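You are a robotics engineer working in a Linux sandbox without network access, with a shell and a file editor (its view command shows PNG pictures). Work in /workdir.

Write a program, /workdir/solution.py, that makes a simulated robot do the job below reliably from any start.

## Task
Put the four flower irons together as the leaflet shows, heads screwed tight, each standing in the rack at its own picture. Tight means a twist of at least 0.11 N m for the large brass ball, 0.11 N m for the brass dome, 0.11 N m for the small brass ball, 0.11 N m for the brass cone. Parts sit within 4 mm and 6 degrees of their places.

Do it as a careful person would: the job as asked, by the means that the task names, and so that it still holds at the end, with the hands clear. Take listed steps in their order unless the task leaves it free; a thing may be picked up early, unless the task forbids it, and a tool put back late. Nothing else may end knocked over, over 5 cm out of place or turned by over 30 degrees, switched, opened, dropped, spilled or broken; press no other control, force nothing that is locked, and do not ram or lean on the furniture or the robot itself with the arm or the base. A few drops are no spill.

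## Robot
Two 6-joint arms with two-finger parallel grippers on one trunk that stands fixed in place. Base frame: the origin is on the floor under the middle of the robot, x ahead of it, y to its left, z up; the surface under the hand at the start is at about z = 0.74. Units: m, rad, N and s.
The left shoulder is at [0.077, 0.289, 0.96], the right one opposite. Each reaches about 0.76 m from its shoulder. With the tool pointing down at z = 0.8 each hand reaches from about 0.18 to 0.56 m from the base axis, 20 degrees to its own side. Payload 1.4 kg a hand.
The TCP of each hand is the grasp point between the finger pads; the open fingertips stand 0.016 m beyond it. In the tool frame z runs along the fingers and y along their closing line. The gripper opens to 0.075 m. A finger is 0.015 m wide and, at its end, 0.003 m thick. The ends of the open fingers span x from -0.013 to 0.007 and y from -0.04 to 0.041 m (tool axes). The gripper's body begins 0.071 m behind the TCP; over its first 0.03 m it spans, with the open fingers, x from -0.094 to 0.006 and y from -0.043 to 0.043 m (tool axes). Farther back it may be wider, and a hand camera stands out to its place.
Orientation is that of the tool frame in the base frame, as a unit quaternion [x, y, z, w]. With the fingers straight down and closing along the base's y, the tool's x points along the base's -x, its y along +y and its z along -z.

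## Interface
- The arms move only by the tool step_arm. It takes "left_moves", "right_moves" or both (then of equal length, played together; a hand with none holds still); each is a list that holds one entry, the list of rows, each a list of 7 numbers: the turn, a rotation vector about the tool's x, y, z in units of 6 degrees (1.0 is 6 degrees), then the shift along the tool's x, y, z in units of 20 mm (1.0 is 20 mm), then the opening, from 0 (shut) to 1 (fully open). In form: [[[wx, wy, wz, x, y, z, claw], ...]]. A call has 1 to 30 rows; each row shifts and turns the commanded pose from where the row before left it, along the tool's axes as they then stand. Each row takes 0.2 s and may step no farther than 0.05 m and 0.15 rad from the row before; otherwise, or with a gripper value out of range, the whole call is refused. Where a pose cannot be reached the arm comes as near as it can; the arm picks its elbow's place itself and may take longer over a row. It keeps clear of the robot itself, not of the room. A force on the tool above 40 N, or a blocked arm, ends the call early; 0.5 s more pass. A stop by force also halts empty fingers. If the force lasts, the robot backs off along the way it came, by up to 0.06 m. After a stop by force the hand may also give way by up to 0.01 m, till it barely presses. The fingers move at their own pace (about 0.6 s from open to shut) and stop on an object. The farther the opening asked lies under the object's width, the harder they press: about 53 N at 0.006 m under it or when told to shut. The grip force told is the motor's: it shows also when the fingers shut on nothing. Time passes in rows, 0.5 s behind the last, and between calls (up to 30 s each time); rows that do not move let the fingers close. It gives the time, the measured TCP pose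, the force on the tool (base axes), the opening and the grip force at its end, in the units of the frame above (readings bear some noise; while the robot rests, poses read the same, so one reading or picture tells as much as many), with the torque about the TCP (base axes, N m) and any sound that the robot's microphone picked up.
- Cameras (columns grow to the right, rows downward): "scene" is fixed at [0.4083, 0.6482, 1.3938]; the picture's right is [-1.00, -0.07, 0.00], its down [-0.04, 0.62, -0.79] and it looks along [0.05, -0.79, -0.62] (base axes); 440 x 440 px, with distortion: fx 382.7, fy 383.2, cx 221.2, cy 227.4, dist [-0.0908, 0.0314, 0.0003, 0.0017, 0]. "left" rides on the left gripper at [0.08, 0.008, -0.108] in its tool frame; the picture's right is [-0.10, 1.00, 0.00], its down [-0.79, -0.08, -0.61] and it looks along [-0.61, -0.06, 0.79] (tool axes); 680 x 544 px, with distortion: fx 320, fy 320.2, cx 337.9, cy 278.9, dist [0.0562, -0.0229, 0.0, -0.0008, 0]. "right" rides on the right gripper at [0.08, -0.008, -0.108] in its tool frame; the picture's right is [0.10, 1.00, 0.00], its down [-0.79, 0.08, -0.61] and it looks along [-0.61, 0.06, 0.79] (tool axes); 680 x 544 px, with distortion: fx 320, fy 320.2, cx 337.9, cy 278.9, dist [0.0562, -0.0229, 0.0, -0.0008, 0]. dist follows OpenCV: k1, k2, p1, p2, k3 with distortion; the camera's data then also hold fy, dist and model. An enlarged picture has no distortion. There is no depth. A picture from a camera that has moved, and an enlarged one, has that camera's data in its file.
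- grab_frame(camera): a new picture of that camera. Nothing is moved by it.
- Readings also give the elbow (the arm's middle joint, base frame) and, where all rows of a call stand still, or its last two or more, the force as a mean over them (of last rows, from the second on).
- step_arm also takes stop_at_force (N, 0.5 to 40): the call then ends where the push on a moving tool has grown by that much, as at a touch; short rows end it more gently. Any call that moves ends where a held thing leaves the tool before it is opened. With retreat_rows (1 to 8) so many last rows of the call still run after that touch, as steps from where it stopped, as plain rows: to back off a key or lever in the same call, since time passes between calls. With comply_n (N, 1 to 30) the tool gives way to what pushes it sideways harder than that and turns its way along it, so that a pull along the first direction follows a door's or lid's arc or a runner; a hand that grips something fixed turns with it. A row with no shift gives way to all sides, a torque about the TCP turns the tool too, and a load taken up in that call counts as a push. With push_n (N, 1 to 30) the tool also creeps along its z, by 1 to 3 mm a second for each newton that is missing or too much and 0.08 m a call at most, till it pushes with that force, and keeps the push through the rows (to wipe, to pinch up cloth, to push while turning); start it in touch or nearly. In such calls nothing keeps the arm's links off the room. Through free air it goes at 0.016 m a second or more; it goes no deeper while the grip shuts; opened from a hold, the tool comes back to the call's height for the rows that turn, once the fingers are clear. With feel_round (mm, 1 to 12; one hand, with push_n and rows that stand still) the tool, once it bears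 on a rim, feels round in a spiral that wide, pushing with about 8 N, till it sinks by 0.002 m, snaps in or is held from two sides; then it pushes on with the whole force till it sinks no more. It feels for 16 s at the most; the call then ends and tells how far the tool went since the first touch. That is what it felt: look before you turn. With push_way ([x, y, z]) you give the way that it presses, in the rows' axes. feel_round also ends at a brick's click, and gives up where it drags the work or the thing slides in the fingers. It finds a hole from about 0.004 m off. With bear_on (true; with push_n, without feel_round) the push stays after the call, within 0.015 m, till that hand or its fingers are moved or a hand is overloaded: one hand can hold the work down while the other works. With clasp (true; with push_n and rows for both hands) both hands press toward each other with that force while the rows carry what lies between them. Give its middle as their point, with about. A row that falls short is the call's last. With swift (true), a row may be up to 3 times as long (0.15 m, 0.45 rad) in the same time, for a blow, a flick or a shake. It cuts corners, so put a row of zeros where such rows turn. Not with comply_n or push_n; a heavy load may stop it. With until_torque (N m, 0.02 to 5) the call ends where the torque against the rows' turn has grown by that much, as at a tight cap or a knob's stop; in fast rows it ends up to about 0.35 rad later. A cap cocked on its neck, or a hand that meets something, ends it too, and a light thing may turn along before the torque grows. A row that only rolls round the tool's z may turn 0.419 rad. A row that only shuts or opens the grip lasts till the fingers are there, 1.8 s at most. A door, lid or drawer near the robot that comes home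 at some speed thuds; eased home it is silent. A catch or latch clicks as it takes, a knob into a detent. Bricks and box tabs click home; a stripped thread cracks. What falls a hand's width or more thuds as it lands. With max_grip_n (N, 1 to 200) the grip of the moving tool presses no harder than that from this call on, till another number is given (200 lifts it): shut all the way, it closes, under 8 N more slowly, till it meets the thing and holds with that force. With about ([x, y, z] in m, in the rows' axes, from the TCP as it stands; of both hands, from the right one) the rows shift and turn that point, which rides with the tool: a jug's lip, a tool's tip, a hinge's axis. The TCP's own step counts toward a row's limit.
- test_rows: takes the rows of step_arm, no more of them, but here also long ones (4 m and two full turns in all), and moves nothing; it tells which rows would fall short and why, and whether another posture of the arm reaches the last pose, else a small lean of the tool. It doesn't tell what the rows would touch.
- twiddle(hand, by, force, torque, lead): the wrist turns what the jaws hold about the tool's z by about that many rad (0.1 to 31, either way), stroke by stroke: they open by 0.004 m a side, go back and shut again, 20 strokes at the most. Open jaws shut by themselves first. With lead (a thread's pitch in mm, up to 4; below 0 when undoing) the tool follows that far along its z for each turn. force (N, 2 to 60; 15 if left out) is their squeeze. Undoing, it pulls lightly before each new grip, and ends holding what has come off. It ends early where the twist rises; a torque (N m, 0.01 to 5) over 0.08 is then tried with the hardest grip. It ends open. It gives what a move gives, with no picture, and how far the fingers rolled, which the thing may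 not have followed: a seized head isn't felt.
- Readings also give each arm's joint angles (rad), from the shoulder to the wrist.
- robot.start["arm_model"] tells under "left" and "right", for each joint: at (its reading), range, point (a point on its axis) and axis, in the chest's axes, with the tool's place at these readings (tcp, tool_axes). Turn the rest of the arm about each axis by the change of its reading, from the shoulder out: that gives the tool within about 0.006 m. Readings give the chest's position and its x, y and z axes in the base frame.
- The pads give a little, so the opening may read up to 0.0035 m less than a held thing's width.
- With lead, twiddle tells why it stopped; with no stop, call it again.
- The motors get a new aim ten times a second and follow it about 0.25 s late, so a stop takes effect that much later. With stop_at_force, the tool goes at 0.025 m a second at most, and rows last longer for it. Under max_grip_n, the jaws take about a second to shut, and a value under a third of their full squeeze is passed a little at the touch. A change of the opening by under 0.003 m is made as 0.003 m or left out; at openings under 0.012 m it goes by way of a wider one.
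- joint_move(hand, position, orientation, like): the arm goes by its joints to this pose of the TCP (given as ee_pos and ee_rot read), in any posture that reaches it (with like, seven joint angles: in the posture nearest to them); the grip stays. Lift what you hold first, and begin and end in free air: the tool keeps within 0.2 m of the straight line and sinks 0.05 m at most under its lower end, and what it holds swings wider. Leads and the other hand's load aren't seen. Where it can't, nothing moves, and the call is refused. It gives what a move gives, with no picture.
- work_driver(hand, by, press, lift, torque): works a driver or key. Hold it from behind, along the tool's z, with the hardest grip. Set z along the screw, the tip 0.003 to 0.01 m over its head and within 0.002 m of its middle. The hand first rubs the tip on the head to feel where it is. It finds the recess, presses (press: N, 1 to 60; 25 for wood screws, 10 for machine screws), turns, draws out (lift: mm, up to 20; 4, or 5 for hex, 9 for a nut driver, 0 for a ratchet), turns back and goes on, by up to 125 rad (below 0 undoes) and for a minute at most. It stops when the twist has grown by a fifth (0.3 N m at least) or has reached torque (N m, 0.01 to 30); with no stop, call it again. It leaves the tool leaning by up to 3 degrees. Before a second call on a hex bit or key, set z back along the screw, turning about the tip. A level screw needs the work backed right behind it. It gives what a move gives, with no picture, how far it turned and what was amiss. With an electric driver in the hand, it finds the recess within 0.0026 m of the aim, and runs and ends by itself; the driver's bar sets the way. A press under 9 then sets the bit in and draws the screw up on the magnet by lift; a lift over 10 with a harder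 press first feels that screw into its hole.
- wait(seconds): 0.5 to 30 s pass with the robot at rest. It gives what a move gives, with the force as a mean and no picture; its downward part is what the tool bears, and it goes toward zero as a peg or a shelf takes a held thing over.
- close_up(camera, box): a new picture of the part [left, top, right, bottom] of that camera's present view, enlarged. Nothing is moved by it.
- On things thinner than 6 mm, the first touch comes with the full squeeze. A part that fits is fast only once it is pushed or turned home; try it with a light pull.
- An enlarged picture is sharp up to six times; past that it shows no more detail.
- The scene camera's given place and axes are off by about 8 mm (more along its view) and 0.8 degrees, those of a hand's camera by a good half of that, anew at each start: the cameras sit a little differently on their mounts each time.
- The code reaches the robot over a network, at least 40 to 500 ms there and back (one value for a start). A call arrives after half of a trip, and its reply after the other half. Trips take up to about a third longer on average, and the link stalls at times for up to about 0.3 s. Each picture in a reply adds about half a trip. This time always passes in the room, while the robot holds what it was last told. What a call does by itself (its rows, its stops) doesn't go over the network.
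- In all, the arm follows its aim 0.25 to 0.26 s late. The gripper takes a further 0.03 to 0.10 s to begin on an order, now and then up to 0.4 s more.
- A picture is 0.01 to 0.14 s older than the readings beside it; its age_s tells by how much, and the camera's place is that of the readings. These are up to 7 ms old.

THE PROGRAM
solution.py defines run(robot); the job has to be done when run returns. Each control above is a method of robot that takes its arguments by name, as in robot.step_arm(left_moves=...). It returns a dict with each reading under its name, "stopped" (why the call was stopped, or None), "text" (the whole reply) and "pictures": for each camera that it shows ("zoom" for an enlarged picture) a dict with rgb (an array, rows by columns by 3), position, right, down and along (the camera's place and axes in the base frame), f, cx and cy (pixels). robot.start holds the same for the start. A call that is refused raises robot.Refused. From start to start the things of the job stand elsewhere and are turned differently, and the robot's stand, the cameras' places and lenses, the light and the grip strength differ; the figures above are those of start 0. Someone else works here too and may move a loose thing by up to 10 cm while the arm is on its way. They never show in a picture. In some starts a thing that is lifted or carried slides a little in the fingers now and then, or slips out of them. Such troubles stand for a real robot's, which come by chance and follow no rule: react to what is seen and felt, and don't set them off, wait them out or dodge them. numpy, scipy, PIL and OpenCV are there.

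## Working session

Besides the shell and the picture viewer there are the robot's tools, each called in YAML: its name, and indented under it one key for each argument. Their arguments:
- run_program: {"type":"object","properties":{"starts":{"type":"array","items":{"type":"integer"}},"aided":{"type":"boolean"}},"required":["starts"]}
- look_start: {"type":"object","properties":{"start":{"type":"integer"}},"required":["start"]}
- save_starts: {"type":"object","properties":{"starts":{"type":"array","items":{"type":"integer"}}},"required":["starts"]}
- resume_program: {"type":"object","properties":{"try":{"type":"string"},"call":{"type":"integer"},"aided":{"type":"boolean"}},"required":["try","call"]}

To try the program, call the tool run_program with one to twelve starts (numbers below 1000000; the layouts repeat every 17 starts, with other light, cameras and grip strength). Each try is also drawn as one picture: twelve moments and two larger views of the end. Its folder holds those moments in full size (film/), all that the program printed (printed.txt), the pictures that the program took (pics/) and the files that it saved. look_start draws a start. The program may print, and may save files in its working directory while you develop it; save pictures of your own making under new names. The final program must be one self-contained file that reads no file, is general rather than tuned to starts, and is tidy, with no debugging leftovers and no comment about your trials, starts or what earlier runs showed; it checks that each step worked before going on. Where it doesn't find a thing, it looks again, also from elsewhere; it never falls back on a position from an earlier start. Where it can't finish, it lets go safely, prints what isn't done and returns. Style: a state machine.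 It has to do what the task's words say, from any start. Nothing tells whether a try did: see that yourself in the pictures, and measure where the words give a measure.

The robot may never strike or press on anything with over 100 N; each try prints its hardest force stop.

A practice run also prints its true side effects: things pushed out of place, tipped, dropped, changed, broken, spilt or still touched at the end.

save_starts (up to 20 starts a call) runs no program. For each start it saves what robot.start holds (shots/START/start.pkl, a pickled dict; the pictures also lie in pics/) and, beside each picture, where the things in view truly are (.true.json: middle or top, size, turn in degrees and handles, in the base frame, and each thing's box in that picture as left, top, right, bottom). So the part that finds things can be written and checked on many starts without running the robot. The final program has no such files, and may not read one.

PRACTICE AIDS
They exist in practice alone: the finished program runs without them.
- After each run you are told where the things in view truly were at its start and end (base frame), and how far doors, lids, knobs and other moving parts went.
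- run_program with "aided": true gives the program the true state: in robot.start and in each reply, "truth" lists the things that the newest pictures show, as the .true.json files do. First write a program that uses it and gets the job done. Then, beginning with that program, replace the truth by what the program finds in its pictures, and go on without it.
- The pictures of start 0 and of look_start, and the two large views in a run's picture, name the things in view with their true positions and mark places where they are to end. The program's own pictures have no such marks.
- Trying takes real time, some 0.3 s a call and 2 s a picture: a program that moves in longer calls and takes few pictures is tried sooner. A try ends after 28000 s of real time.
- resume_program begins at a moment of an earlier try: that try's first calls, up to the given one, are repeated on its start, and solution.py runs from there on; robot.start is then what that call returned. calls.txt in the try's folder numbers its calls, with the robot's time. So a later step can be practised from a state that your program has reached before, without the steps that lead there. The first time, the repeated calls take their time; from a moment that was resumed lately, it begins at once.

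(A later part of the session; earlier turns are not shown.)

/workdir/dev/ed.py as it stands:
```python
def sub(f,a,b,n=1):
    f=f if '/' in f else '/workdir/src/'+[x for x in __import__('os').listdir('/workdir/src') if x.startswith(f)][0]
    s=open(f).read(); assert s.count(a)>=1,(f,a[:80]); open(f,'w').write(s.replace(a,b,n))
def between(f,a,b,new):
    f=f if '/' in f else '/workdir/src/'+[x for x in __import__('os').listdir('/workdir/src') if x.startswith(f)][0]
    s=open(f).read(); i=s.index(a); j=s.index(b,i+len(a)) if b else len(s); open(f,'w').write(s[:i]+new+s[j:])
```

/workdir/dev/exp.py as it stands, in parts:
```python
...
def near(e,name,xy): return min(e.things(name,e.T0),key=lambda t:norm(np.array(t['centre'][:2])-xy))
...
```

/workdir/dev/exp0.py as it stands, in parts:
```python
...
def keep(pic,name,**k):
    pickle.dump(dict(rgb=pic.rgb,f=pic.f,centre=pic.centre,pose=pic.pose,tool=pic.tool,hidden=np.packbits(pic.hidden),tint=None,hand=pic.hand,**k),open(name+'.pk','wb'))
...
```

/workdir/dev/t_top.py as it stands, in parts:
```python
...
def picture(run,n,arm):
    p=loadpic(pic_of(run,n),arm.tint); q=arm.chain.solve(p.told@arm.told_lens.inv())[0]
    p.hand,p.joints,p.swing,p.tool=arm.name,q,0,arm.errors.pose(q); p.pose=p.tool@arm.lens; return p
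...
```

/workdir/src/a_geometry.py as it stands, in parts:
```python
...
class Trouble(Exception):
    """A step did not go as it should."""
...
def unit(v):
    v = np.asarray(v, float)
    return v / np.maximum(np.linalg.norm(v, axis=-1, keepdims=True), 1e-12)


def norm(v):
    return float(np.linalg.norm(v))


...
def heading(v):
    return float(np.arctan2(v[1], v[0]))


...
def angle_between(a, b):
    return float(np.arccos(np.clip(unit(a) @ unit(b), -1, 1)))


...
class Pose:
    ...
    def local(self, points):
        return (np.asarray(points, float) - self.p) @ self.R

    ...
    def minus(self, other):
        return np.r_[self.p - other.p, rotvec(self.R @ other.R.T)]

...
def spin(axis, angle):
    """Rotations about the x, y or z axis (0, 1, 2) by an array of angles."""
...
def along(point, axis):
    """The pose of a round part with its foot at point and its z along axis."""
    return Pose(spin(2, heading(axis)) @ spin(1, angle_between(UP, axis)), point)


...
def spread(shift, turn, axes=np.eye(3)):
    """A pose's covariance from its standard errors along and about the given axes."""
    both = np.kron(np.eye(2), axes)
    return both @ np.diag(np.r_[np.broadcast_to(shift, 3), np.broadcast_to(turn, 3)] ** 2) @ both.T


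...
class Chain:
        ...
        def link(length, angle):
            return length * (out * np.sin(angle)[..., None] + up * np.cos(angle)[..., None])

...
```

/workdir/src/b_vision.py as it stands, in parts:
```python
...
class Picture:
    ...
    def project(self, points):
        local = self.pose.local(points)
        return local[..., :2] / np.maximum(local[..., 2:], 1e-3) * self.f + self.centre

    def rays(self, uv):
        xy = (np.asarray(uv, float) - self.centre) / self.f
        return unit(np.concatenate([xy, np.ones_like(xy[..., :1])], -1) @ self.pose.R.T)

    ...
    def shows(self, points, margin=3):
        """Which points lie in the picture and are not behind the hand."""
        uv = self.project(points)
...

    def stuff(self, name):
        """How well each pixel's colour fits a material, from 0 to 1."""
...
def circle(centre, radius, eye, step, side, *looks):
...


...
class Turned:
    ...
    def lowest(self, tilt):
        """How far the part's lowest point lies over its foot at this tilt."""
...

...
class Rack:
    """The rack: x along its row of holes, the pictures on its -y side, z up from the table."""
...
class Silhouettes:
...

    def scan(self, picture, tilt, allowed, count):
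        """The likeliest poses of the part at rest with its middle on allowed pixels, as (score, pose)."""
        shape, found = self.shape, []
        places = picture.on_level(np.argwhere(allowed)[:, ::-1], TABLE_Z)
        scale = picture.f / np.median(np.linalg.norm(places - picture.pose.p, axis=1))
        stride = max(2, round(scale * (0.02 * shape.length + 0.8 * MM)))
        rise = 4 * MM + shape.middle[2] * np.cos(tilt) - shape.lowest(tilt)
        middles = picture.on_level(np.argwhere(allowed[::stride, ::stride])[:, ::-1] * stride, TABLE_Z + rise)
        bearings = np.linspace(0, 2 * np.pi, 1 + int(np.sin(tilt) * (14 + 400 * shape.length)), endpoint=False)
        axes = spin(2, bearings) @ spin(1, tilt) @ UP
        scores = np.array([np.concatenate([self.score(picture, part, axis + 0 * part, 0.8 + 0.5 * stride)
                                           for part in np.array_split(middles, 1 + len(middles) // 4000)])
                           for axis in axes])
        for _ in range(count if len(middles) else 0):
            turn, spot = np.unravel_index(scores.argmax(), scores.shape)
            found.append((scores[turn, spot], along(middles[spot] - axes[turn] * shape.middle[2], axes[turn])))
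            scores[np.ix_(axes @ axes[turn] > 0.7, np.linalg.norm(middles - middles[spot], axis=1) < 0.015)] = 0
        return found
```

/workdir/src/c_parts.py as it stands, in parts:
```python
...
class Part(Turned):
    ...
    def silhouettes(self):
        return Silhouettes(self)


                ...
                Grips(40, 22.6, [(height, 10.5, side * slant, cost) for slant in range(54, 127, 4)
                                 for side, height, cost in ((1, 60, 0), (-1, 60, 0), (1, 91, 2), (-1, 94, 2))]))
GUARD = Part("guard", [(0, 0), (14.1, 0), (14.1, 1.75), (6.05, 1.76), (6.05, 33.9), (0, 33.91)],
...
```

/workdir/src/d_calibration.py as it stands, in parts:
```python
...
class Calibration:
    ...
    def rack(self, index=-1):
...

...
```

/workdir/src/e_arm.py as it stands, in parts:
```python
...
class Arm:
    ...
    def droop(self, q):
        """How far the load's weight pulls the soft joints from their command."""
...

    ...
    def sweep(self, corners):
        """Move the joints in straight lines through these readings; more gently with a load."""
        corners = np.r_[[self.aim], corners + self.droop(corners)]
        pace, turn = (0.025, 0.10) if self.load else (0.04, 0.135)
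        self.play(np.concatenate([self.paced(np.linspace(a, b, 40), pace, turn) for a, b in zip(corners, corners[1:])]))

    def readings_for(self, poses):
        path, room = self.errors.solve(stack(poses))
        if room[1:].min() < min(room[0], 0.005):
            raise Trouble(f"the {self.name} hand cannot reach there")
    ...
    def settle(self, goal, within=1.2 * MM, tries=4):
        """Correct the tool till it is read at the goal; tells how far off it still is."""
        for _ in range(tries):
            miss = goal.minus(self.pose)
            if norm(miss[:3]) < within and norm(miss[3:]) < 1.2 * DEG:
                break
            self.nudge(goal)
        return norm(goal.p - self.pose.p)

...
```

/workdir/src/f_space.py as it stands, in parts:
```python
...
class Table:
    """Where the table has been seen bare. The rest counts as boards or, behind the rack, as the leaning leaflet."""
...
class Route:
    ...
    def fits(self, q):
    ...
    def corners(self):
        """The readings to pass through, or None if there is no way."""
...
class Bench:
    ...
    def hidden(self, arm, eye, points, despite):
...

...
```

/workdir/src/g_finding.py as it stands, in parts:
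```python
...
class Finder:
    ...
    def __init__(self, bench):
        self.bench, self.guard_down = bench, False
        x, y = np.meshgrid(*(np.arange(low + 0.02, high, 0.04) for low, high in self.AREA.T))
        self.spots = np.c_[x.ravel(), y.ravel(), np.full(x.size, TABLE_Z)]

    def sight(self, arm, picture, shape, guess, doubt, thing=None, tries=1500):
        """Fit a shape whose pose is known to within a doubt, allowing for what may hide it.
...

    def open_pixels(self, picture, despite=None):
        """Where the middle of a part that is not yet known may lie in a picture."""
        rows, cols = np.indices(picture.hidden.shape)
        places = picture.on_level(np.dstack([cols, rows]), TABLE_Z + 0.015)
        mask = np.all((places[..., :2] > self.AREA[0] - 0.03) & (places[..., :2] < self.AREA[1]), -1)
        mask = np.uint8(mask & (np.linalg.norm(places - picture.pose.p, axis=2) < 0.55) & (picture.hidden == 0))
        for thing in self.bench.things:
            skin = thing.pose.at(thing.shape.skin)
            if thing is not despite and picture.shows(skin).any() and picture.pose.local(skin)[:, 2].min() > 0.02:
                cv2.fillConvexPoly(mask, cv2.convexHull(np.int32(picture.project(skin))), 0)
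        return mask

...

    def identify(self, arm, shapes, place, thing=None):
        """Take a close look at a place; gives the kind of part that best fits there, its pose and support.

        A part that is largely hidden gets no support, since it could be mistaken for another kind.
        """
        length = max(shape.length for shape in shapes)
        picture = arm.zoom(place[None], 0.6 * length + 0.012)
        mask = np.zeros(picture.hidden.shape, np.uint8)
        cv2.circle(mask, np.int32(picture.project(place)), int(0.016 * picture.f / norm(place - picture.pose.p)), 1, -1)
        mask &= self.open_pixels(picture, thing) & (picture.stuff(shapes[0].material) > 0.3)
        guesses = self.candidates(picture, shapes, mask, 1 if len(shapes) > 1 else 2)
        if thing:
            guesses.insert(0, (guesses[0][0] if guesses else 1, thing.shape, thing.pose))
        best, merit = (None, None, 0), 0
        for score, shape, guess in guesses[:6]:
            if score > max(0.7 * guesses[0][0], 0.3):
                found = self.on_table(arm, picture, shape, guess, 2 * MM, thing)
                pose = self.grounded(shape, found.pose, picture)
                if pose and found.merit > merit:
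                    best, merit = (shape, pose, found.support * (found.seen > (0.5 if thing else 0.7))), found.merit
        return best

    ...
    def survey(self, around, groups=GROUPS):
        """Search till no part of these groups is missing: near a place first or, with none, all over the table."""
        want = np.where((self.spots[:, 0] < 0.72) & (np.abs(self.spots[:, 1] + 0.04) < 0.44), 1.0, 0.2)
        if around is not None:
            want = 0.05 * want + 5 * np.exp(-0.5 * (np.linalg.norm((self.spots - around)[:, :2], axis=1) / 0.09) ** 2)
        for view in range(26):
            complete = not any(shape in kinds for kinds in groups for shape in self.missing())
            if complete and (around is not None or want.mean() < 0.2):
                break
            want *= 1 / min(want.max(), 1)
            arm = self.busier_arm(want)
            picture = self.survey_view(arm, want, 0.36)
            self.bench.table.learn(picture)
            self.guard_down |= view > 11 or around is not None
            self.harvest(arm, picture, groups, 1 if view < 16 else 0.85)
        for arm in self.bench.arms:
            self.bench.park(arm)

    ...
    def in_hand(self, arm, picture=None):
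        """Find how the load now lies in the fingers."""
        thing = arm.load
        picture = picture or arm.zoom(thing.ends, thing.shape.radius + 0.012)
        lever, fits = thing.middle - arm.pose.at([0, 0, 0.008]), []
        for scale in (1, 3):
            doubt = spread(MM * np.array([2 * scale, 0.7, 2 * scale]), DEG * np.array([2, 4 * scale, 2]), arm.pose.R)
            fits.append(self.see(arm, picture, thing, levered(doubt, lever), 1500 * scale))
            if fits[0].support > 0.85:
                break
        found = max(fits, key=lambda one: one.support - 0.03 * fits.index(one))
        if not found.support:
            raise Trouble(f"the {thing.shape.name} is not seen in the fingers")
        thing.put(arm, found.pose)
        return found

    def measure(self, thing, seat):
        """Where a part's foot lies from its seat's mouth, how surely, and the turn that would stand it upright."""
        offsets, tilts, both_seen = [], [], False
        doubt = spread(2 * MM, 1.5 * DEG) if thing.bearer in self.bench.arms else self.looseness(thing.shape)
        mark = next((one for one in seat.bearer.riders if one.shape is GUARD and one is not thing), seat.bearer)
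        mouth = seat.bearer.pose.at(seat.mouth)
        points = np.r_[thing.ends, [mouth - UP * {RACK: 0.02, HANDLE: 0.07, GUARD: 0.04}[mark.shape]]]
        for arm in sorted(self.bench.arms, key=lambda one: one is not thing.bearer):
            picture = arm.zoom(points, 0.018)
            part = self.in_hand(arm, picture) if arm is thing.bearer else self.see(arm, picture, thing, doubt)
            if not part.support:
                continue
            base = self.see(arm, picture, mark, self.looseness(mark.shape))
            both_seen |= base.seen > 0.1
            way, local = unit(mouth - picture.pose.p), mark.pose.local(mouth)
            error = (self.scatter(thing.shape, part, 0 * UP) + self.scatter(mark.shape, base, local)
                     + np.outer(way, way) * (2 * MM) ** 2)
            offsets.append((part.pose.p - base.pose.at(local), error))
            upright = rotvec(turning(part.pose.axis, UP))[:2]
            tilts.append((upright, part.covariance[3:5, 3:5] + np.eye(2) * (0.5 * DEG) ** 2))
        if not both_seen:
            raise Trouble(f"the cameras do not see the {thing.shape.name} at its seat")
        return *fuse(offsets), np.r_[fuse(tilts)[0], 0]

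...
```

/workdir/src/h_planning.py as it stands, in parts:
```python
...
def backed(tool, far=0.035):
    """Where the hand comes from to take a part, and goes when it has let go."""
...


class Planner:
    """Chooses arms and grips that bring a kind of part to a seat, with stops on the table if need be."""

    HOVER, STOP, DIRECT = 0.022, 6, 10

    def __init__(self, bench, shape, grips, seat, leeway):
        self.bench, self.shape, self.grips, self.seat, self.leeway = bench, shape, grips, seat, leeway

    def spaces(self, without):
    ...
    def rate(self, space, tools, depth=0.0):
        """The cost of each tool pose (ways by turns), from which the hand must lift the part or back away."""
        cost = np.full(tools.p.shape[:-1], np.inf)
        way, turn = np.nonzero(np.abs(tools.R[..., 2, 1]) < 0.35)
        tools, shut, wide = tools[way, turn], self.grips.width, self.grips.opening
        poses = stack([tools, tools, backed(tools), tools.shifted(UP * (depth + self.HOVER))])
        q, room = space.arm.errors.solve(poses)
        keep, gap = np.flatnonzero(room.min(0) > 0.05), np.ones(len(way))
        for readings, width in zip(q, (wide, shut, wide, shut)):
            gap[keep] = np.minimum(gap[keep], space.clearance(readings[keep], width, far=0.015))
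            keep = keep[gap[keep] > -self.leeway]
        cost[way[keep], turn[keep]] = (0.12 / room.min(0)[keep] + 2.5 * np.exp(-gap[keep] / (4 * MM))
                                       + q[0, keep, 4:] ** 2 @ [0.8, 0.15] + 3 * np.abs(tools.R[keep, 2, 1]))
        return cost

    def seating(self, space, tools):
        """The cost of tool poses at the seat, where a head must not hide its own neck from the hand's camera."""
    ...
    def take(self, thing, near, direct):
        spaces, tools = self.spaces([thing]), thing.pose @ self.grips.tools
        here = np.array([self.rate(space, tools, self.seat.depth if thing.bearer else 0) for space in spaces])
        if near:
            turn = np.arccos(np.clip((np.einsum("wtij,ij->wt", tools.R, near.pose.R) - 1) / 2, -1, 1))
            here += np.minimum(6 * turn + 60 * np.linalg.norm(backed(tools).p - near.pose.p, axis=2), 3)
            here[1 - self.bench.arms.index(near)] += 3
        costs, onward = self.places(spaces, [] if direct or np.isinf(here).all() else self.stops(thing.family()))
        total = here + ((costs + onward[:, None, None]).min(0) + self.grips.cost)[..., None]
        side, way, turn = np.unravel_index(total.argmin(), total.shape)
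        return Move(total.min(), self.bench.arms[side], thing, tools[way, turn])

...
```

```bash
cd /workdir && cat dev/harness.py dev/drill.py dev/sol_dev.py dev/ed.py dev/lg.sh; ls runs | tail -30
```

```text
"""dev harness: runs the src program with logging patched in"""
import sys; sys.path.insert(0,'/workdir/dev')
import src
from exp0 import *
import traceback
LOG=[None]; T0=time.time(); ST={'n':0,'truth':None,'t':0,'pic':0,'job':None,'ov':0}
def say(*a):
    if LOG[0] is None: LOG[0]=open('log.txt','w')
    print('%4d %6.1f'%(ST['n'],ST['t']),*a,file=LOG[0],flush=True)
def wrap_method(cls,name):
    def deco(f):
        old=getattr(cls,name)
        def new(self,*a,**k): return f(old,self,*a,**k)
        setattr(cls,name,new); return f
    return deco
@wrap_method(Link,'call')
def _(old,s,name,**k):
    r=old(s,name,**k); ST['n']+=1; ST['t']=r.get('time_s',ST['t'])
    if r.get('truth'):
        ST['truth']=r['truth']
    if name not in('grab_frame','close_up'):
        extra=[l for l in r['text'].split('\n') if not l.startswith(('left_','right_','chest','time_s','left joints','right joints','truth'))]
        if extra: say('  #',name,[x[:200] for x in extra])
    return r
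def small(im,w=340): return cv2.resize(im,(w,int(w*im.shape[0]/im.shape[1])),interpolation=cv2.INTER_AREA)
@wrap_method(Arm,'develop')
def _(old,s,data):
    p=old(s,data); p.n=ST['n']; p.tnt=s.tint; p.wid=s.width
    if ST.get('keep'): pickle.dump(dict(jpg=cv2.imencode('.png',p.rgb)[1],f=p.f,centre=p.centre,pose=p.pose,tool=p.tool,hidden=np.packbits(p.hidden),hand=p.hand,tnt=s.tint,joints=p.joints,swing=p.swing,truth=ST['truth']),open('p%04d.pk'%p.n,'wb'))
    return p
@wrap_method(Finder,'sight')
def _(old,s,arm,picture,shape,guess,doubt,thing=None,tries=1500):
    F=old(s,arm,picture,shape,guess,doubt,thing,tries); ST['ov']+=1
    mid=lambda P:P@Pose(p=shape.middle)
    d=mid(F.pose).minus(mid(guess)); d[3:]=rotvec(turning(guess.axis,F.pose.axis)) if shape is not RACK else d[3:]
    say('    fit#%d %s %s sup %.2f seen %.2f'%(ST['ov'],arm.name[0],shape.name,F.support,F.seen),tw(d))
    if ST.get('overlays',True):
        im=overlay(picture,[(shape,F.pose)],in_front=s.bench.screens(arm,picture.pose.p,guess.at(shape.middle),[thing]))
        cv2.putText(im,'%d %s %.2f'%(ST['ov'],shape.name,F.support),(5,530),0,0.8,(0,255,255),2)
        cv2.imwrite('f%04d.jpg'%ST['ov'],im,[cv2.IMWRITE_JPEG_QUALITY,85])
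    return F
def describe(t):
    P=t.pose; return '%s mid %s tilt %.0f head %.0f'%(t.shape.name,mm(t.middle),angle_between(P.axis,UP)/DEG,heading(P.axis)/DEG)
CONST={**{('s',x.name):x for x in [RACK,HANDLE,GUARD,*HEADS]},**{('g',x.name):x.grips for x in [HANDLE,GUARD,*HEADS]},('g','iron'):IRON_GRIPS}
class Pk(pickle.Pickler):
    def persistent_id(s,o):
        for k,v in CONST.items():
            if o is v: return k
class Unpk(pickle.Unpickler):
    def persistent_load(s,k): return CONST[tuple(k)]
def save_state(job,name,**extra):
    link=job.bench.arms[0].link; r=link.robot; link.robot=None; link.readings.pop('pictures',None)
    with open(name,'wb') as f: Pk(f).dump((job,dict(n=ST['n'],ov=ST['ov'],ALL=dict(ALL),**extra)))
    link.robot=r
def load_state(name,robot=None):
    job,d=Unpk(open(name,'rb')).load(); ST['n']=d['n']; ST['ov']=d['ov']; ALL.update(d['ALL'])
    for t in job.bench.things: t.turned=getattr(t,'turned',0.0)
    if job.planner and not hasattr(job.planner.seat,'inside'): job.planner.seat.inside=0.0055
    job.bench.link=job.bench.arms[0].link; job.bench.link.halted=getattr(job.bench.link,'halted',False)
    if robot:
        link=job.bench.arms[0].link; link.robot=robot; link.readings.update({k:v for k,v in robot.start.items() if k!='pictures'})
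    return job,d

ALL={}
_old_call=Link.call
def _call(s,name,**k):
    r=_old_call(s,name,**k); note_truth(r.get('truth')); return r
Link.call=_call
def note_truth(T):
    for t in T or []:
        if t['name'] in SH or t['name']=='iron rack': ALL[(t['name'],round(t['centre'][0],2),round(t['centre'][1],2))]=t
def gauge(b):
    t=[t for t in ALL.values() if t['name']=='iron rack'][0]; P=b.rack.pose
    return P@Pose(spin(2,t['yaw']*DEG),t['centre'][:2]+[0.74]).inv()
def check_things(b):
    G=gauge(b); say('gauge',tw(G.minus(Pose())))
    for x in b.things[1:]:
        c=[t for t in ALL.values() if SH.get(t['name']) is x.shape]
        t=min(c,key=lambda t:norm(G.at(t['centre'])-x.middle))
        say('CHECK',describe(x),'err',mm(x.middle-G.at(t['centre'])),'true tilt',t['tilt'],'yaw',t['yaw'])


class Stop(Exception): pass
def frc(a): return 'F',np.round(a.reading('force'),1),'T',np.round(a.reading('torque'),2),'w %.1f'%(a.width*1e3)
def state_wrapper(name):
    @wrap_method(Job,name)
    def _(old,s):
        ST['job']=s
        if name in('choose','screw','place','recover') and s.calibrated: save_state(s,'s%04d_%s.pkl'%(ST['n'],name),state=name.upper())
        say('STATE',name,'|',s.step,'| real %.0f'%(time.time()-T0))
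        if ST.get('stop') and ST['stop'](s,name): raise Stop()
        try: r=old(s)
        except Trouble as e:
            say('TROUBLE',e,[(f.name,f.lineno) for f in traceback.extract_tb(e.__traceback__) if '/src/' in f.filename]); raise
        except Stop: raise
        except Exception: say('EXCEPTION',traceback.format_exc()); raise
        if name=='survey' and ALL:
            try: check_things(s.bench)
            except Exception as e: say('check failed',e)
        if name=='choose' and r is State.PICK: say('  plan',s.step,show_move(s.move))
        return r
for _n in State.__members__:
    if _n!='DONE': state_wrapper(_n.lower())
def show_move(m):
    h=m.thing.pose.inv()@m.tool
    return '%s cost %.1f %s tool %s tilt %.0f az %.0f place %s'%(m.arm.name,m.cost,describe(m.thing),mm(m.tool.p),angle_between(m.tool.axis,-UP)/DEG,heading(m.tool.axis)/DEG,m.place and mm(m.place.p))
def held(t): return 'foot %s slant %.1f side %.1f'%(mm(t.offset.p),angle_between(t.offset.axis,-UP)/DEG,np.arcsin(t.offset.axis[1])/DEG)
@wrap_method(Planner,'leaving')
def _(old,s,*a):
    m=old(s,*a); say('  leaving',show_move(m)); return m
@wrap_method(Arm,'settle')
def _(old,s,goal,*a,**k):
    b=goal.minus(s.pose); r=old(s,goal,*a,**k); say('   settle',s.name[0],tw(b),'->',tw(goal.minus(s.pose)),*frc(s)); return r
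@wrap_method(Arm,'nudge')
def _(old,s,goal,*a,**k):
    P=s.pose; r=old(s,goal,*a,**k); say('    nudge',s.name[0],'want',tw(goal.minus(P)),'got',tw(s.pose.minus(P)),*frc(s)[:2]); return r
@wrap_method(Arm,'glide')
def _(old,s,goal,*a,**k):
    P=s.pose; r=old(s,goal,*a,**k); say('    glide',s.name[0],'want',tw(goal.minus(P)),'miss',tw(goal.minus(s.pose)),*frc(s)[:2]); return r
@wrap_method(Arm,'shut')
def _(old,s,f):
    r=old(s,f); say('   shut',s.name[0],'%.0f'%f,'got',s.reading('gripper_force'),*frc(s)); return r
@wrap_method(Arm,'sweep')
def _(old,s,c):
    r=old(s,c); say('   sweep',s.name[0],len(c),'to',mm(s.pose.p),'miss',tw(s.errors.pose(c[-1]).minus(s.pose))); return r
@wrap_method(Finder,'in_hand')
def _(old,s,arm,*a):
    r=old(s,arm,*a); say('   in hand',held(arm.load)); return r
def true_of(shape,near):
    c=[t for t in ST['truth'] or [] if SH.get(t['name']) is shape or (shape is RACK and t['name']=='iron rack')]
    return min(c,key=lambda t:norm(t['centre']-near),default=None)
@wrap_method(Finder,'measure')
def _(old,s,thing,seat):
    o,C,t=old(s,thing,seat); a,b=true_of(thing.shape,thing.middle),true_of(seat.bearer.shape,seat.bearer.middle); x=''
    if a and b:
        ref=np.array(b['centre'])+(spin(2,b['yaw']*DEG)@seat.point*[1,1,0] if seat.bearer.shape is RACK else 0)
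        x='true mid-axis %s z %.1f tilt %s base tilt %s'%(mm(a['centre']-ref)[:2],a['centre'][2]*1e3,a['tilt'],b['tilt'])
    say('  MEASURE',mm(o),'sd',mm(np.sqrt(np.diag(C))),'tilt',(t/DEG).round(1)[:2],x); return o,C,t
for _c,_ns in((Handling,'approach grasp lift release set_down watch line_up lead_in mount withdraw'),(Screwing,'hold_up lean turn_tight'),(Finder,'check_rack check_seat find_again')):
    for _n in _ns.split():
        def _mk(n):
            @wrap_method(_c,n)
            def _(old,s,*a,**k):
                say(' >',n); return old(s,*a,**k)
        _mk(_n)
@wrap_method(Screwing,'look')
def _(old,s,doubt):
    P=s.spot; got=[]; z=s.screwer.zoom
    s.screwer.zoom=lambda *a:(got.append(z(*a)),got[-1])[1]
    try: old(s,doubt)
    finally:
        del s.screwer.zoom; ST['ov']+=1
        if got and ST.get('overlays',True): cv2.imwrite('f%04d.jpg'%ST['ov'],overlay(got[0],[(s.head.shape,s.spot)]))
    a,b=true_of(s.head.shape,s.spot.p),true_of(HANDLE,s.iron.middle)
    say('   look#%d'%ST['ov'],'moved',mm(P.local(s.spot.p)),'true',a and (a['centre'],a['tilt'],a['yaw']),b and (b['centre'],b['tilt'],b['yaw']),a and b and 'dist %.1f'%(1e3*norm(np.array(a['centre'])-b['centre'])))
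@wrap_method(Screwing,'twist')
def _(old,s):
    first=s.torque(); r=old(s)
    say('  TWIST %.3f first %.3f'%(r,first),'turn %.0f sum %.0f'%(s.stance[0]/DEG,s.head.turned/DEG),'scr %.3f hold %.3f'%(s.spot.axis@s.screwer.reading('torque'),-s.spot.axis@s.holder.reading('torque')),*frc(s.screwer)[:2],'w %.1f'%(s.screwer.width*1e3))
    return r
def main(robot,resume=None,**flags):
    ST.update(flags,record=True)
    try:
        if robot.start['time_s']>1: resume=find_pickle(robot)
        if resume:
            job,d=load_state(resume,robot); job.run(State[d['state']])
        else: Job(robot).run()
    except Stop: say('stopped')
    except Exception: say(traceback.format_exc()); print(traceback.format_exc())
    say('END real %.0f'%(time.time()-T0))
def find_pickle(robot):
    t=robot.start['time_s']
    if ST.get('pickle'): return ST['pickle']
    for lg in sorted(glob.glob('/workdir/runs/*/log.txt'),reverse=True):
        for l in open(lg):
            w=l.split()
            if len(w)>3 and w[2]=='STATE' and -0.3<t-float(w[1])<6:
                f=os.path.dirname(lg)+'/s%04d_%s.pkl'%(int(w[0]),w[3])
                if os.path.exists(f):
                    r=Unpk(open(f,'rb')).load()[0].bench.arms[0].link.readings
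                    if all(norm(np.array(r[k])-robot.start[k])<0.004 for k in('left_ee_pos','right_ee_pos') if k in robot.start): print('resumed',f); return f
    raise Exception('no pickle at %s'%t)
_fit=src.fit
def _rec(shape,guess,cov,pictures,in_front=(),tries=1500):
    F=_fit(shape,guess,cov,pictures,in_front,tries); p=pictures[0]
    if ST.get('record') and hasattr(p,'tnt') and not isinstance(shape,Fingers):
        with open('fits.pkl','ab') as f: Pk(f).dump(dict(shape=shape,guess=guess,cov=cov,front=in_front,tries=tries,n=p.n,ov=ST['ov']+1,told=p.told,f=p.f,centre=p.centre,pose=p.pose,tool=p.tool,tint=p.tnt,width=p.wid,hand=p.hand,out=F.pose,support=F.support,step=ST['job'].step))
    return F
src.fit=_rec
def load_fits(run):
    out=[]
    with open('/workdir/runs/%s/fits.pkl'%run,'rb') as f:
        while True:
            try: out.append(Unpk(f).load())
            except EOFError: break
    idx={}
    for j in glob.glob('/workdir/runs/%s/pics/*.json'%run):
        d=json.load(open(j)); idx[(*d['position'],d['f'],d['cx'])]=j[:-4]+'png'
    for d in out: d['file']=idx.get((*d['told'].p,d['f'],d['centre'][0])); d['run']=run
    return out
def fit_picture(d):
    p=loadpic(d['file'],d['tint']); p.pose,p.tool=d['pose'],d['tool']; p.hidden|=Fingers(d['width']).shadow(p,p.tool); return p
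"""recovery drill (aided practice only): lets go of a carried thing on purpose, part way along a carry"""
from harness import *
D={'todo':[],'rng':None}
@wrap_method(Arm,'sweep')
def _(old,s,corners):
    job=ST['job']; key=None
    if s.load:
        key=job.step+('|back' if s.load.head and s.load.head.tight else '')
    if key in D['todo']:
        D['todo'].remove(key)
        cs=np.r_[[s.aim],corners+s.droop(corners)]
        path=np.concatenate([s.paced(np.linspace(a,b,40),0.025,0.10) for a,b in zip(cs,cs[1:])])
        k=max(1,int(len(path)*D['rng'].uniform(0.15,0.95)))
        s.play(path[:k]); say('DRILL drop',key,'at',mm(s.load.middle),'tilt %.0f'%(angle_between(s.load.pose.axis,UP)/DEG))
        s.open(s.width+0.008); raise Trouble('drill: dropped')
    return old(s,corners)
def plan(robot,kinds):
    rng=D['rng']=np.random.default_rng(int(abs(robot.start['left_ee_pos'][1]*1e4)+abs(robot.start['right_ee_pos'][0]*1e7)+int(robot.start['pictures']['left']['rgb'].sum())%1000))
    for k in kinds:
        h=HEADS[rng.integers(4)].name
        D['todo'].append({'handle':'handle for the '+h,'guard':'guard for the '+h,'head':'setting the %s on'%h,'iron':'screwing the %s tight'%h+('|back' if rng.random()<0.5 else '')}[k])
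    say('DRILL plan',D['todo'])
import sys; sys.path.insert(0,'/workdir/dev')
from harness import *
def run(robot):
    N=[0]
    def stop(s,n):
        N[0]+=n=='recover'
        return N[0]>=5
    main(robot,stop=stop)
def sub(f,a,b,n=1):
    f=f if '/' in f else '/workdir/src/'+[x for x in __import__('os').listdir('/workdir/src') if x.startswith(f)][0]
    s=open(f).read(); assert s.count(a)>=1,(f,a[:80]); open(f,'w').write(s.replace(a,b,n))
def between(f,a,b,new):
    f=f if '/' in f else '/workdir/src/'+[x for x in __import__('os').listdir('/workdir/src') if x.startswith(f)][0]
    s=open(f).read(); i=s.index(a); j=s.index(b,i+len(a)) if b else len(s); open(f,'w').write(s[:i]+new+s[j:])
#!/bin/bash
# lg.sh run from to [all]
if [ -n "$4" ]; then awk -v a=$2 -v b=$3 '$1>=a && $1<=b' runs/$1/log.txt | cut -c1-200
else awk -v a=$2 -v b=$3 '$1>=a && $1<=b' runs/$1/log.txt | grep -v "fit#\|nudge\|sweep\| > \|glide\|settle" | cut -c1-200; fi
035_start18
035_start23
035_start29
035_start32
036_start18
036_start23
036_start24
036_start25
036_start26
036_start27
036_start28
036_start31
037_start34
037_start36
037_start37
037_start38
037_start39
037_start47
037_start48
037_start50
038_start48
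039_start51
039_start52
039_start53
039_start54
039_start55
039_start56
039_start57
039_start58
040_start55
```

```bash
cd /workdir && cp -r src dev/src_bak_039 && sed -n '/^class Picture/,/^class Outline/p' src/b*.py | head -125; ls runs/039_start56 | head -20; ls runs/039_start56/film; dev/lg.sh 039_start56 170 215 a | head -50
```

```text
class Picture:
    """An undistorted picture with its camera, colours taken against the table's tint."""

    def __init__(self, data, tint):
        rgb = np.ascontiguousarray(data["rgb"])
        self.f, self.centre = float(data["f"]), np.array([data["cx"], data["cy"]], float)
        self.hidden = np.zeros(rgb.shape[:2], np.uint8)
        if "dist" in data:
            lens = np.array([[self.f, 0, data["cx"]], [0, data["fy"], data["cy"]], [0, 0, 1]])
            ideal = np.array([[self.f, 0, data["cx"]], [0, self.f, data["cy"]], [0, 0, 1]])
            maps = cv2.initUndistortRectifyMap(lens, np.array(data["dist"], float), None, ideal,
                                               rgb.shape[1::-1], cv2.CV_32FC1)
            rgb = cv2.remap(rgb, *maps, cv2.INTER_LINEAR, borderMode=cv2.BORDER_REPLICATE)
            self.hidden = cv2.dilate(cv2.remap(self.hidden, *maps, cv2.INTER_NEAREST, borderValue=1), np.ones((5, 5)))
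        axes = np.array([data["right"], data["down"], data["along"]], float).T
        self.told = Pose(Rotation.from_matrix(axes).as_matrix(), data["position"])
        self.pose = self.told
        self.rgb = rgb
        self.size = np.array(rgb.shape[1::-1])
        self.colours = log_colours(rgb, 0.9) - np.float32([0, *tint])
        balance = np.exp([-tint[0] / 2, -tint[1], tint[0] / 2])[:, None]
        mix = np.float32(balance * [[1, 1, -0.5], [1, 0, 1], [1, -1, -0.5]])
        signal = cv2.GaussianBlur(rgb.astype(np.float32), (0, 0), 0.9) @ mix
        grain = 2.1 * np.percentile(np.abs(signal[::3, 2::3] - signal[::3, :-2:3]) / 2, 35, axis=(0, 1))
        self.signal = signal / np.maximum(grain, [0.5, 0.2, 0.15]).astype(np.float32)
        self._stuff, self._fields, self._edges = {}, {}, None

    def project(self, points):
        local = self.pose.local(points)
        return local[..., :2] / np.maximum(local[..., 2:], 1e-3) * self.f + self.centre

    def rays(self, uv):
        xy = (np.asarray(uv, float) - self.centre) / self.f
        return unit(np.concatenate([xy, np.ones_like(xy[..., :1])], -1) @ self.pose.R.T)

    def on_level(self, uv, z):
        ray = self.rays(uv)
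        return self.pose.p + ray * (z - self.pose.p[2]) / np.minimum(ray[..., 2:], -1e-3)

    def shows(self, points, margin=3):
        """Which points lie in the picture and are not behind the hand."""
        uv = self.project(points)
        inside = np.all((uv > margin) & (uv < self.size - 1 - margin), -1)
        col, row = np.moveaxis(np.clip(uv, 0, self.size - 1).astype(int), -1, 0)
        return inside & (self.pose.local(points)[..., 2] > 0.02) & (self.hidden[row, col] == 0)

    def stuff(self, name):
        """How well each pixel's colour fits a material, from 0 to 1."""
        if name not in self._stuff:
            _, warm, green = cv2.split(cv2.GaussianBlur(self.colours, (0, 0), 1.2))
            yellow = green - 0.05 * warm

            def above(value, low, high):
                return np.clip((value - low) / (high - low), 0, 1)

            not_leaf = above(-green + 0.3 * warm, -0.12, -0.04)
            self._stuff[name] = {
                "wood": lambda: above(warm, 0.15, 0.32) * above(-yellow, -0.10, -0.06) * above(yellow, -0.12, -0.06),
                "brass": lambda: above(warm, 0.25, 0.45) * above(yellow, 0.04, 0.075) * not_leaf,
                "warm": lambda: above(warm, 0.15, 0.32) * above(yellow, -0.12, -0.06) * not_leaf,
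                "grey": lambda: above(-warm, -0.40, -0.22),
                "any": lambda: np.ones_like(warm),
            }[name]().astype(np.float32)
        return self._stuff[name]

    def bare(self):
        """Which pixels show bare table: wide, smooth patches of its colour."""
        _, warm, green = cv2.split(cv2.GaussianBlur(self.colours, (0, 0), 1.5))
        smooth = ((np.abs(warm) < 0.2) & (np.abs(green) < 0.07) & (self.hidden == 0)).astype(np.uint8)
        col, row = self.edges()[0].T
        marks = np.zeros_like(smooth)
        marks[row, col] = 1
        smooth[cv2.dilate(marks, np.ones((5, 5))) > 0] = 0
        _, labels = cv2.connectedComponents(cv2.morphologyEx(smooth, cv2.MORPH_OPEN, disc(7)), connectivity=4)
        area = np.bincount(labels.ravel()) + 1
        tone, light = (np.bincount(labels.ravel(), part.ravel()) / area for part in (warm, self.colours[..., 0]))
        plain = (area > 1500) & (np.abs(tone) < 0.1) & (light > np.median(self.colours[self.hidden == 0, 0]) - 0.5)
        return (plain[labels] & (labels > 0)).astype(np.float32)

    def bounds(self, material, uv, normal):
        """Which of these edge points could bound the material, their normals pointing out of it."""
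        stuff = self.stuff(material)
        if material != "brass":
            return sample(stuff, uv - 3 * normal) > 0.35
        inner = [sample(stuff, uv - depth * normal) for depth in (3, max(4, 0.006 * self.f), max(5, 0.012 * self.f))]
        return np.max(inner, 0) - sample(stuff, uv + 3 * normal) > 0.35

    def edges(self):
        """Edge pixels and their normals."""
        if self._edges is None:
            gx, gy = (cv2.Sobel(self.signal, -1, *order, scale=0.125) for order in ((1, 0), (0, 1)))
            xx, yy, xy = ((a * b) @ np.ones(3, np.float32) for a, b in ((gx, gx), (gy, gy), (gx, gy)))
            strength = np.sqrt((xx + yy + np.hypot(xx - yy, 2 * xy)) / 2)
            rows, cols = np.nonzero((strength > EDGE) & (self.hidden == 0))
            turn = np.arctan2(2 * xy[rows, cols], (xx - yy)[rows, cols]) / 2
            uv, normal = np.c_[cols, rows], np.c_[np.cos(turn), np.sin(turn)]
            here = strength[rows, cols]
            ridge = (here >= sample(strength, uv + normal)) & (here >= sample(strength, uv - normal))
            self._edges = uv[ridge], normal[ridge]
        return self._edges

    def field(self, material):
        """For each direction of the outward normal, the distance to a material's nearest edge."""
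        if material not in self._fields:
            uv, normal = self.edges()
            uv, normal = np.r_[uv, uv], np.r_[normal, -normal]
            keep = self.bounds(material, uv, normal)
            uv, turn = uv[keep], np.arctan2(normal[keep, 1], normal[keep, 0])
            layers = []
            for k in range(BINS):
                free = np.ones(self.hidden.shape, np.uint8)
                col, row = uv[np.abs(wrap(turn - 2 * np.pi * k / BINS)) < 20 * DEG].T
                free[row, col] = 0
                layers.append(np.minimum(cv2.distanceTransform(free, cv2.DIST_L2, 3), 250).astype(np.uint8))
            self._fields[material] = np.array(layers)
        return self._fields[material]


# ---------------------------------------------------------------- shapes

class Outline:
calls.txt
f0001.jpg
f0002.jpg
f0003.jpg
f0004.jpg
f0005.jpg
f0006.jpg
f0007.jpg
f0008.jpg
f0009.jpg
f0010.jpg
f0011.jpg
f0012.jpg
f0013.jpg
f0014.jpg
f0015.jpg
f0016.jpg
f0017.jpg
f0018.jpg
f0019.jpg
00_0s.png
01_45s.png
02_110s.png
03_159s.png
04_228s.png
05_324s.png
06_504s.png
07_704s.png
08_873s.png
09_1026s.png
10_1265s.png
11_1410s.png
 170  347.7 TROUBLE drill: dropped [('place', 166), ('mount', 122), ('travel', 250)]
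 170  347.7 STATE recover | handle for the brass dome | real 302
 170  347.7  > withdraw
 172  351.0    shut l 40 got 43.9 F [-1.3  0.7  0. ] T [-0.03 -0.01  0.  ] w 0.0
 172  351.0  > withdraw
 173  352.4 STATE inspect | handle for the brass dome | real 305
 173  352.4  > check_rack
 174  355.1    sweep l 1 to [519.4  89.5 929.1] miss [ 0.9 -0.6 -1.1  0.1 -0.   0.2]
 175  355.1     fit#114 l rack sup 0.98 seen 0.52 [-0.2 -0.1 -1.   0.1 -0.  -0.1]
 175  355.1  > check_seat
 176  355.1     fit#115 l handle sup 0.00 seen 0.00 [0. 0. 0. 0. 0. 0.]
 177  359.2    sweep l 1 to [553.6 158.1 906.5] miss [-0.3  0.9 -3.4  0.2 -0.2  0.4]
 178  359.2     fit#116 l handle sup 0.00 seen 0.00 [0. 0. 0. 0. 0. 0.]
 179  364.5    sweep l 1 to [422.2 173.4 883. ] miss [ 1.6  0.4  3.1 -0.2 -0.3 -0.2]
 180  364.5     fit#117 l handle sup 0.00 seen 0.00 [0. 0. 0. 0. 0. 0.]
 180  364.5  > check_seat
 181  369.2    sweep l 1 to [466.7  89.3 910.9] miss [ 0.4 -1.6 -3.   0.1  0.1 -0. ]
 182  369.2     fit#118 l handle sup 0.00 seen 0.00 [0. 0. 0. 0. 0. 0.]
 183  372.3    sweep l 1 to [550.2 179.7 910.9] miss [ 0.9  3.2 -1.5  0.1  0.1  0.5]
 184  372.3     fit#119 l handle sup 0.00 seen 0.00 [0. 0. 0. 0. 0. 0.]
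 185  375.4    sweep l 1 to [456.7  65.3 907.1] miss [-1.2 -1.5  2.5 -0.3 -0.3 -0.3]
 186  375.4     fit#120 l handle sup 0.00 seen 0.00 [0. 0. 0. 0. 0. 0.]
 186  375.4  > check_seat
 187  375.4     fit#121 l handle sup 0.89 seen 0.73 [ 0.6 -2.7  0.6 -0.2  0.3  0. ]
 187  375.4  > check_seat
 187  375.4  > check_seat
 187  375.4  > check_seat
 188  375.4     fit#122 l handle sup 0.90 seen 0.73 [ 1.3 -3.4  0.7  0.2  0.7  0. ]
 188  375.4  > check_seat
 188  375.4  > check_seat
 188  375.4 STATE survey | handle for the brass dome | real 324
 189  380.9    sweep l 1 to [471.3 107.9 947.3] miss [ 0.8 -0.9  1.   0.2 -0.1 -0.4]
 191  380.9     fit#123 l handle sup 0.00 seen 0.00 [0. 0. 0. 0. 0. 0.]
 191  380.9     fit#124 l handle sup 0.00 seen 0.00 [0. 0. 0. 0. 0. 0.]
 192  380.9     fit#125 l handle sup 0.00 seen 0.00 [ 0.  0.  0. -0.  0. -0.]
 192  380.9     fit#126 l handle sup 0.00 seen 0.00 [0. 0. 0. 0. 0. 0.]
 193  380.9     fit#127 l handle sup 0.39 seen 1.00 [-7.8  5.9 -3.3 -0.   0.   4.3]
 193  380.9     fit#128 l handle sup 0.00 seen 0.00 [0. 0. 0. 0. 0. 0.]
 194  380.9     fit#129 l handle sup 0.00 seen 0.00 [0. 0. 0. 0. 0. 0.]
 194  380.9     fit#130 l handle sup 0.00 seen 0.00 [0. 0. 0. 0. 0. 0.]
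 195  380.9     fit#131 l handle sup 0.00 seen 0.00 [0. 0. 0. 0. 0. 0.]
 195  380.9     fit#132 l handle sup 0.00 seen 0.00 [0. 0. 0. 0. 0. 0.]
 196  380.9     fit#133 l handle sup 0.38 seen 0.88 [-2.3  3.9  2.5  0.5 -0.1  1.9]
 196  380.9     fit#134 l handle sup 0.00 seen 0.00 [0. 0. 0. 0. 0. 0.]
 197  391.9    sweep l 1 to [472.5 126.2 926.5] miss [ 1.6  1.   2.5 -0.6 -0.5  0.6]
 199  391.9     fit#135 l handle sup 0.00 seen 0.00 [0. 0. 0. 0. 0. 0.]
 199  391.9     fit#136 l handle sup 0.00 seen 0.00 [0. 0. 0. 0. 0. 0.]
 200  391.9     fit#137 l handle sup 0.00 seen 0.00 [0. 0. 0. 0. 0. 0.]
 200  391.9     fit#138 l handle sup 0.00 seen 0.00 [0. 0. 0. 0. 0. 0.]
 201  391.9     fit#139 l handle sup 0.45 seen 1.00 [ 2.3 -2.5 -1.2 -0.6  0.  -0.5]
```

```bash
cd /workdir && cat > /tmp/e1.py <<'EOF'
import sys; sys.path.insert(0,'/workdir/dev')
from ed import *
# 1
sub('g','(0.5 if thing else 0.7)','(0.3 if thing else 0.7)')
# 7
sub('g','base.seen > 0.1','base.seen > 0.05')
# 8
sub('c','(1, 91, 2)','(1, 94, 2)')
# 6
sub('e','''        for _ in range(tries):
            miss = goal.minus(self.pose)
            if norm(miss[:3]) < within and''','''        for attempt in range(tries):
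            miss = goal.minus(self.pose)
            if norm(miss[:3]) < within * (1 + 0.3 * attempt) and''')
# 3
sub('e','''        corners = np.r_[[self.aim], corners + self.droop(corners)]
''','''        goal, corners = self.errors.pose(corners[-1]), np.r_[[self.aim], corners + self.droop(corners)]
''')
sub('e','''for a, b in zip(corners, corners[1:])]))
''','''for a, b in zip(corners, corners[1:])]))
        if norm(goal.p - self.pose.p) > 0.02:
            self.link.halted = True
            raise Trouble(f"something holds the {self.name} hand back")
''')
# 4
sub('g','''        for scale in (1, 3):''','''        for scale, enough in ((1, 0.85), (3, 0.6), (9, 0)):''')
sub('g','''            if fits[0].support > 0.85:''','''            if max(one.support for one in fits) > enough:''')
# 5
sub('b','''    def scan(self, picture, tilt, allowed, count):
        """The likeliest poses of the part at rest with its middle on allowed pixels, as (score, pose)."""''',
'''    def scan(self, picture, tilt, level, allowed, count):
        """The likeliest poses of the part at rest on a level with its middle on allowed pixels, as (score, pose)."""''')
sub('b','np.argwhere(allowed)[:, ::-1], TABLE_Z)','np.argwhere(allowed)[:, ::-1], level)')
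sub('b','[:, ::-1] * stride, TABLE_Z + rise)','[:, ::-1] * stride, level + rise)')
sub('b','''    def on_level(self, uv, z):''','''    def pixels(self):
        return np.dstack(np.indices(self.hidden.shape)[::-1])

    def on_level(self, uv, z):''')
sub('g','self.bench, self.guard_down = bench, False','self.bench, self.scattered = bench, False')
sub('g','self.guard_down |=','self.scattered |=')
between('g','    def open_pixels','    def identify','''    def over_rack(self, points):
        return np.all(np.abs(self.bench.rack.pose.local(points)[..., :2]) < Rack.HALF, -1)

    def rack_top(self, picture):
        """Where the middle of a part that has fallen on the rack may lie in a picture."""
        return self.over_rack(picture.on_level(picture.pixels(), TABLE_Z + Rack.TOP + 0.012)) & self.scattered

    def open_pixels(self, picture, despite=None):
        """Where the middle of a part that is not yet known may lie in a picture."""
        places = picture.on_level(picture.pixels(), TABLE_Z + 0.015)
        mask = np.all((places[..., :2] > self.AREA[0] - 0.03) & (places[..., :2] < self.AREA[1]), -1)
        mask &= (np.linalg.norm(places - picture.pose.p, axis=2) < 0.55) & (picture.hidden == 0)
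        for thing in self.bench.things:
            skin, hull = thing.pose.at(thing.shape.skin), np.zeros_like(picture.hidden)
            if thing is not despite and picture.shows(skin).any() and picture.pose.local(skin)[:, 2].min() > 0.02:
                cv2.fillConvexPoly(hull, cv2.convexHull(np.int32(picture.project(skin))), 1)
                mask &= (hull == 0) | (thing is self.bench.rack and self.rack_top(picture))
        return mask

    def tilts(self, shape):
        """How a part may lie: as it is laid out or, once parts have fallen, in any way; a handle may then lean."""
        if self.scattered:
            return np.r_[shape.rests, [70 * DEG, 110 * DEG] if shape is HANDLE else []]
        return shape.rests[:1 if shape is GUARD else None]

    def candidates(self, picture, shapes, mask, count):
        """Likely (score, shape, pose) of these kinds of part in each way that they may lie, the best first."""
        top = self.rack_top(picture)
        return sorted(((score, shape, pose) for shape in shapes for tilt in self.tilts(shape)
                       for level, allowed in ((TABLE_Z, mask & ~top), (TABLE_Z + Rack.TOP, mask & top))
                       if allowed.sum() > 25
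                       for score, pose in shape.silhouettes.scan(picture, tilt, level, allowed, count)),
                      key=lambda candidate: -candidate[0])

    def on_table(self, arm, picture, shape, guess, slack, thing=None):
        """Fit a part that lies loose, from a guess that may be off by this slack."""
        middle, tilt = guess.at(shape.middle), angle_between(guess.axis, UP)
        ray, level = unit(middle - picture.pose.p), spin(2, heading(guess.axis))
        lean = 8 * DEG if shape in HEADS or np.abs(shape.rests - tilt).min() > 4 * DEG else 1.5 * DEG
        doubt = spread([slack, slack, 0.5 * MM], [lean, lean, 8 * DEG * np.sin(tilt)], level)
        doubt[:3, :3] += np.outer(ray, ray) * max(5 * MM, 0.6 * lean * shape.length) ** 2
        return self.sight(arm, picture, shape, guess, doubt, thing, 2500)

    def grounded(self, shape, pose, picture):
        """A pose moved along the sight line toward resting on the table, a board or the rack; None if far from all."""
        on_rack = self.scattered and self.over_rack(pose.at(shape.middle))
        height = pose.p[2] + shape.lowest(angle_between(pose.axis, UP)) - TABLE_Z - Rack.TOP * on_rack
        if not -0.008 < height < 0.018:
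            return None
        way = pose.at(shape.middle) - picture.pose.p
        if on_rack:
            level = 0
        elif shape is HANDLE:
            level = 0.006 * (height > 0.003)
        else:
            mask = np.ones(picture.hidden.shape, np.uint8)
            cv2.fillConvexPoly(mask, cv2.convexHull(np.int32(picture.project(pose.at(shape.skin)))), 0)
            out = cv2.distanceTransform(mask, cv2.DIST_L2, 3) * norm(way) / picture.f
            wood = picture.stuff("wood")[(out > 2 * MM) & (out < 7 * MM) & (picture.hidden == 0)]
            level = Table.BOARD * (wood.sum() / (1 + len(wood)) + 40 * height > 0.56)
        return along(pose.p + 0.6 * (level - height) * unit(way) / min(unit(way)[2], -0.5), pose.axis)

''')
sub('g','''        mask = np.zeros(picture.hidden.shape, np.uint8)
        cv2.circle(mask, np.int32(picture.project(place)), int(0.016 * picture.f / norm(place - picture.pose.p)), 1, -1)
''','''        mask = picture.rays(picture.pixels()) @ unit(place - picture.pose.p) > np.cos(0.016 / norm(place - picture.pose.p))
''')
sub('g','''        mask = picture.rays(picture.pixels()) @ unit(place - picture.pose.p) > np.cos(0.016 / norm(place - picture.pose.p))
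''','''        way = place - picture.pose.p
        mask = picture.rays(picture.pixels()) @ unit(way) > np.cos(0.016 / norm(way))
''')
# 2
sub('h','''    def __init__(self, bench, shape, grips, seat, leeway):
        self.bench, self.shape, self.grips, self.seat, self.leeway = bench, shape, grips, seat, leeway
''','''    def __init__(self, bench, shape, grips, seat, failures):
        """After each failure, which is the move that was tried, gaps may be narrower and that move is shunned."""
        self.bench, self.shape, self.grips, self.seat, self.failures = bench, shape, grips, seat, failures
''')
sub('h','''keep = keep[gap[keep] > -self.leeway]''','''keep = keep[gap[keep] > -min(2 + len(self.failures), 5) * MM]''')
sub('h','''3 * np.abs(tools.R[keep, 2, 1]))
        return cost''','''3 * np.abs(tools.R[keep, 2, 1]))
        for move in self.failures:
            cost[way, turn] += 3 * (distance(tools, move.tool) < 2.5)
        return cost''')
sub('h','''            turn = np.arccos(np.clip((np.einsum("wtij,ij->wt", tools.R, near.pose.R) - 1) / 2, -1, 1))
            here += np.minimum(6 * turn + 60 * np.linalg.norm(backed(tools).p - near.pose.p, axis=2), 3)
''','''            here += np.minimum(distance(backed(tools), near.pose), 3)
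''')
sub('h','''class Planner:''','''def distance(tools, tool):
    """How unlike one tool pose these are; a tenth of a metre counts as much as a radian."""
    turn = np.arccos(np.clip(((tools.R * tool.R).sum((-2, -1)) - 1) / 2, -1, 1))
    return 6 * turn + 60 * np.linalg.norm(tools.p - tool.p, axis=-1)


class Planner:''')
EOF
python3 /tmp/e1.py && sed -n '/^class Job/,/def carrier/p' src/j*.py | head -5; head -30 src/a*.py
```

```text
class Job:
    """The state machine. Each state is a method that returns the next state; trouble leads to RECOVER."""

    ATTEMPTS = 8

"""Puts four flower irons together and stands each in the rack at its picture.

The hand cameras are calibrated on the rack and the table is searched for the parts. Handles go into the
rack and guards onto their shafts. Each head is set on its shaft, then one hand lifts the iron out and the
other screws the head tight, and the iron goes back. Job, at the end of the file, is the state machine.
"""

from collections import Counter
from contextlib import suppress
from enum import Enum, auto
from functools import cached_property

import cv2
import numpy as np
from scipy.sparse.csgraph import dijkstra
from scipy.spatial import cKDTree
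from scipy.spatial.transform import Rotation

MM = 0.001
DEG = np.pi / 180
EX, EY, UP = np.eye(3)
TABLE_Z = 0.74
HANDS = ("left", "right")


class Trouble(Exception):
    """A step did not go as it should."""


# ---------------------------------------------------------------- geometry
```

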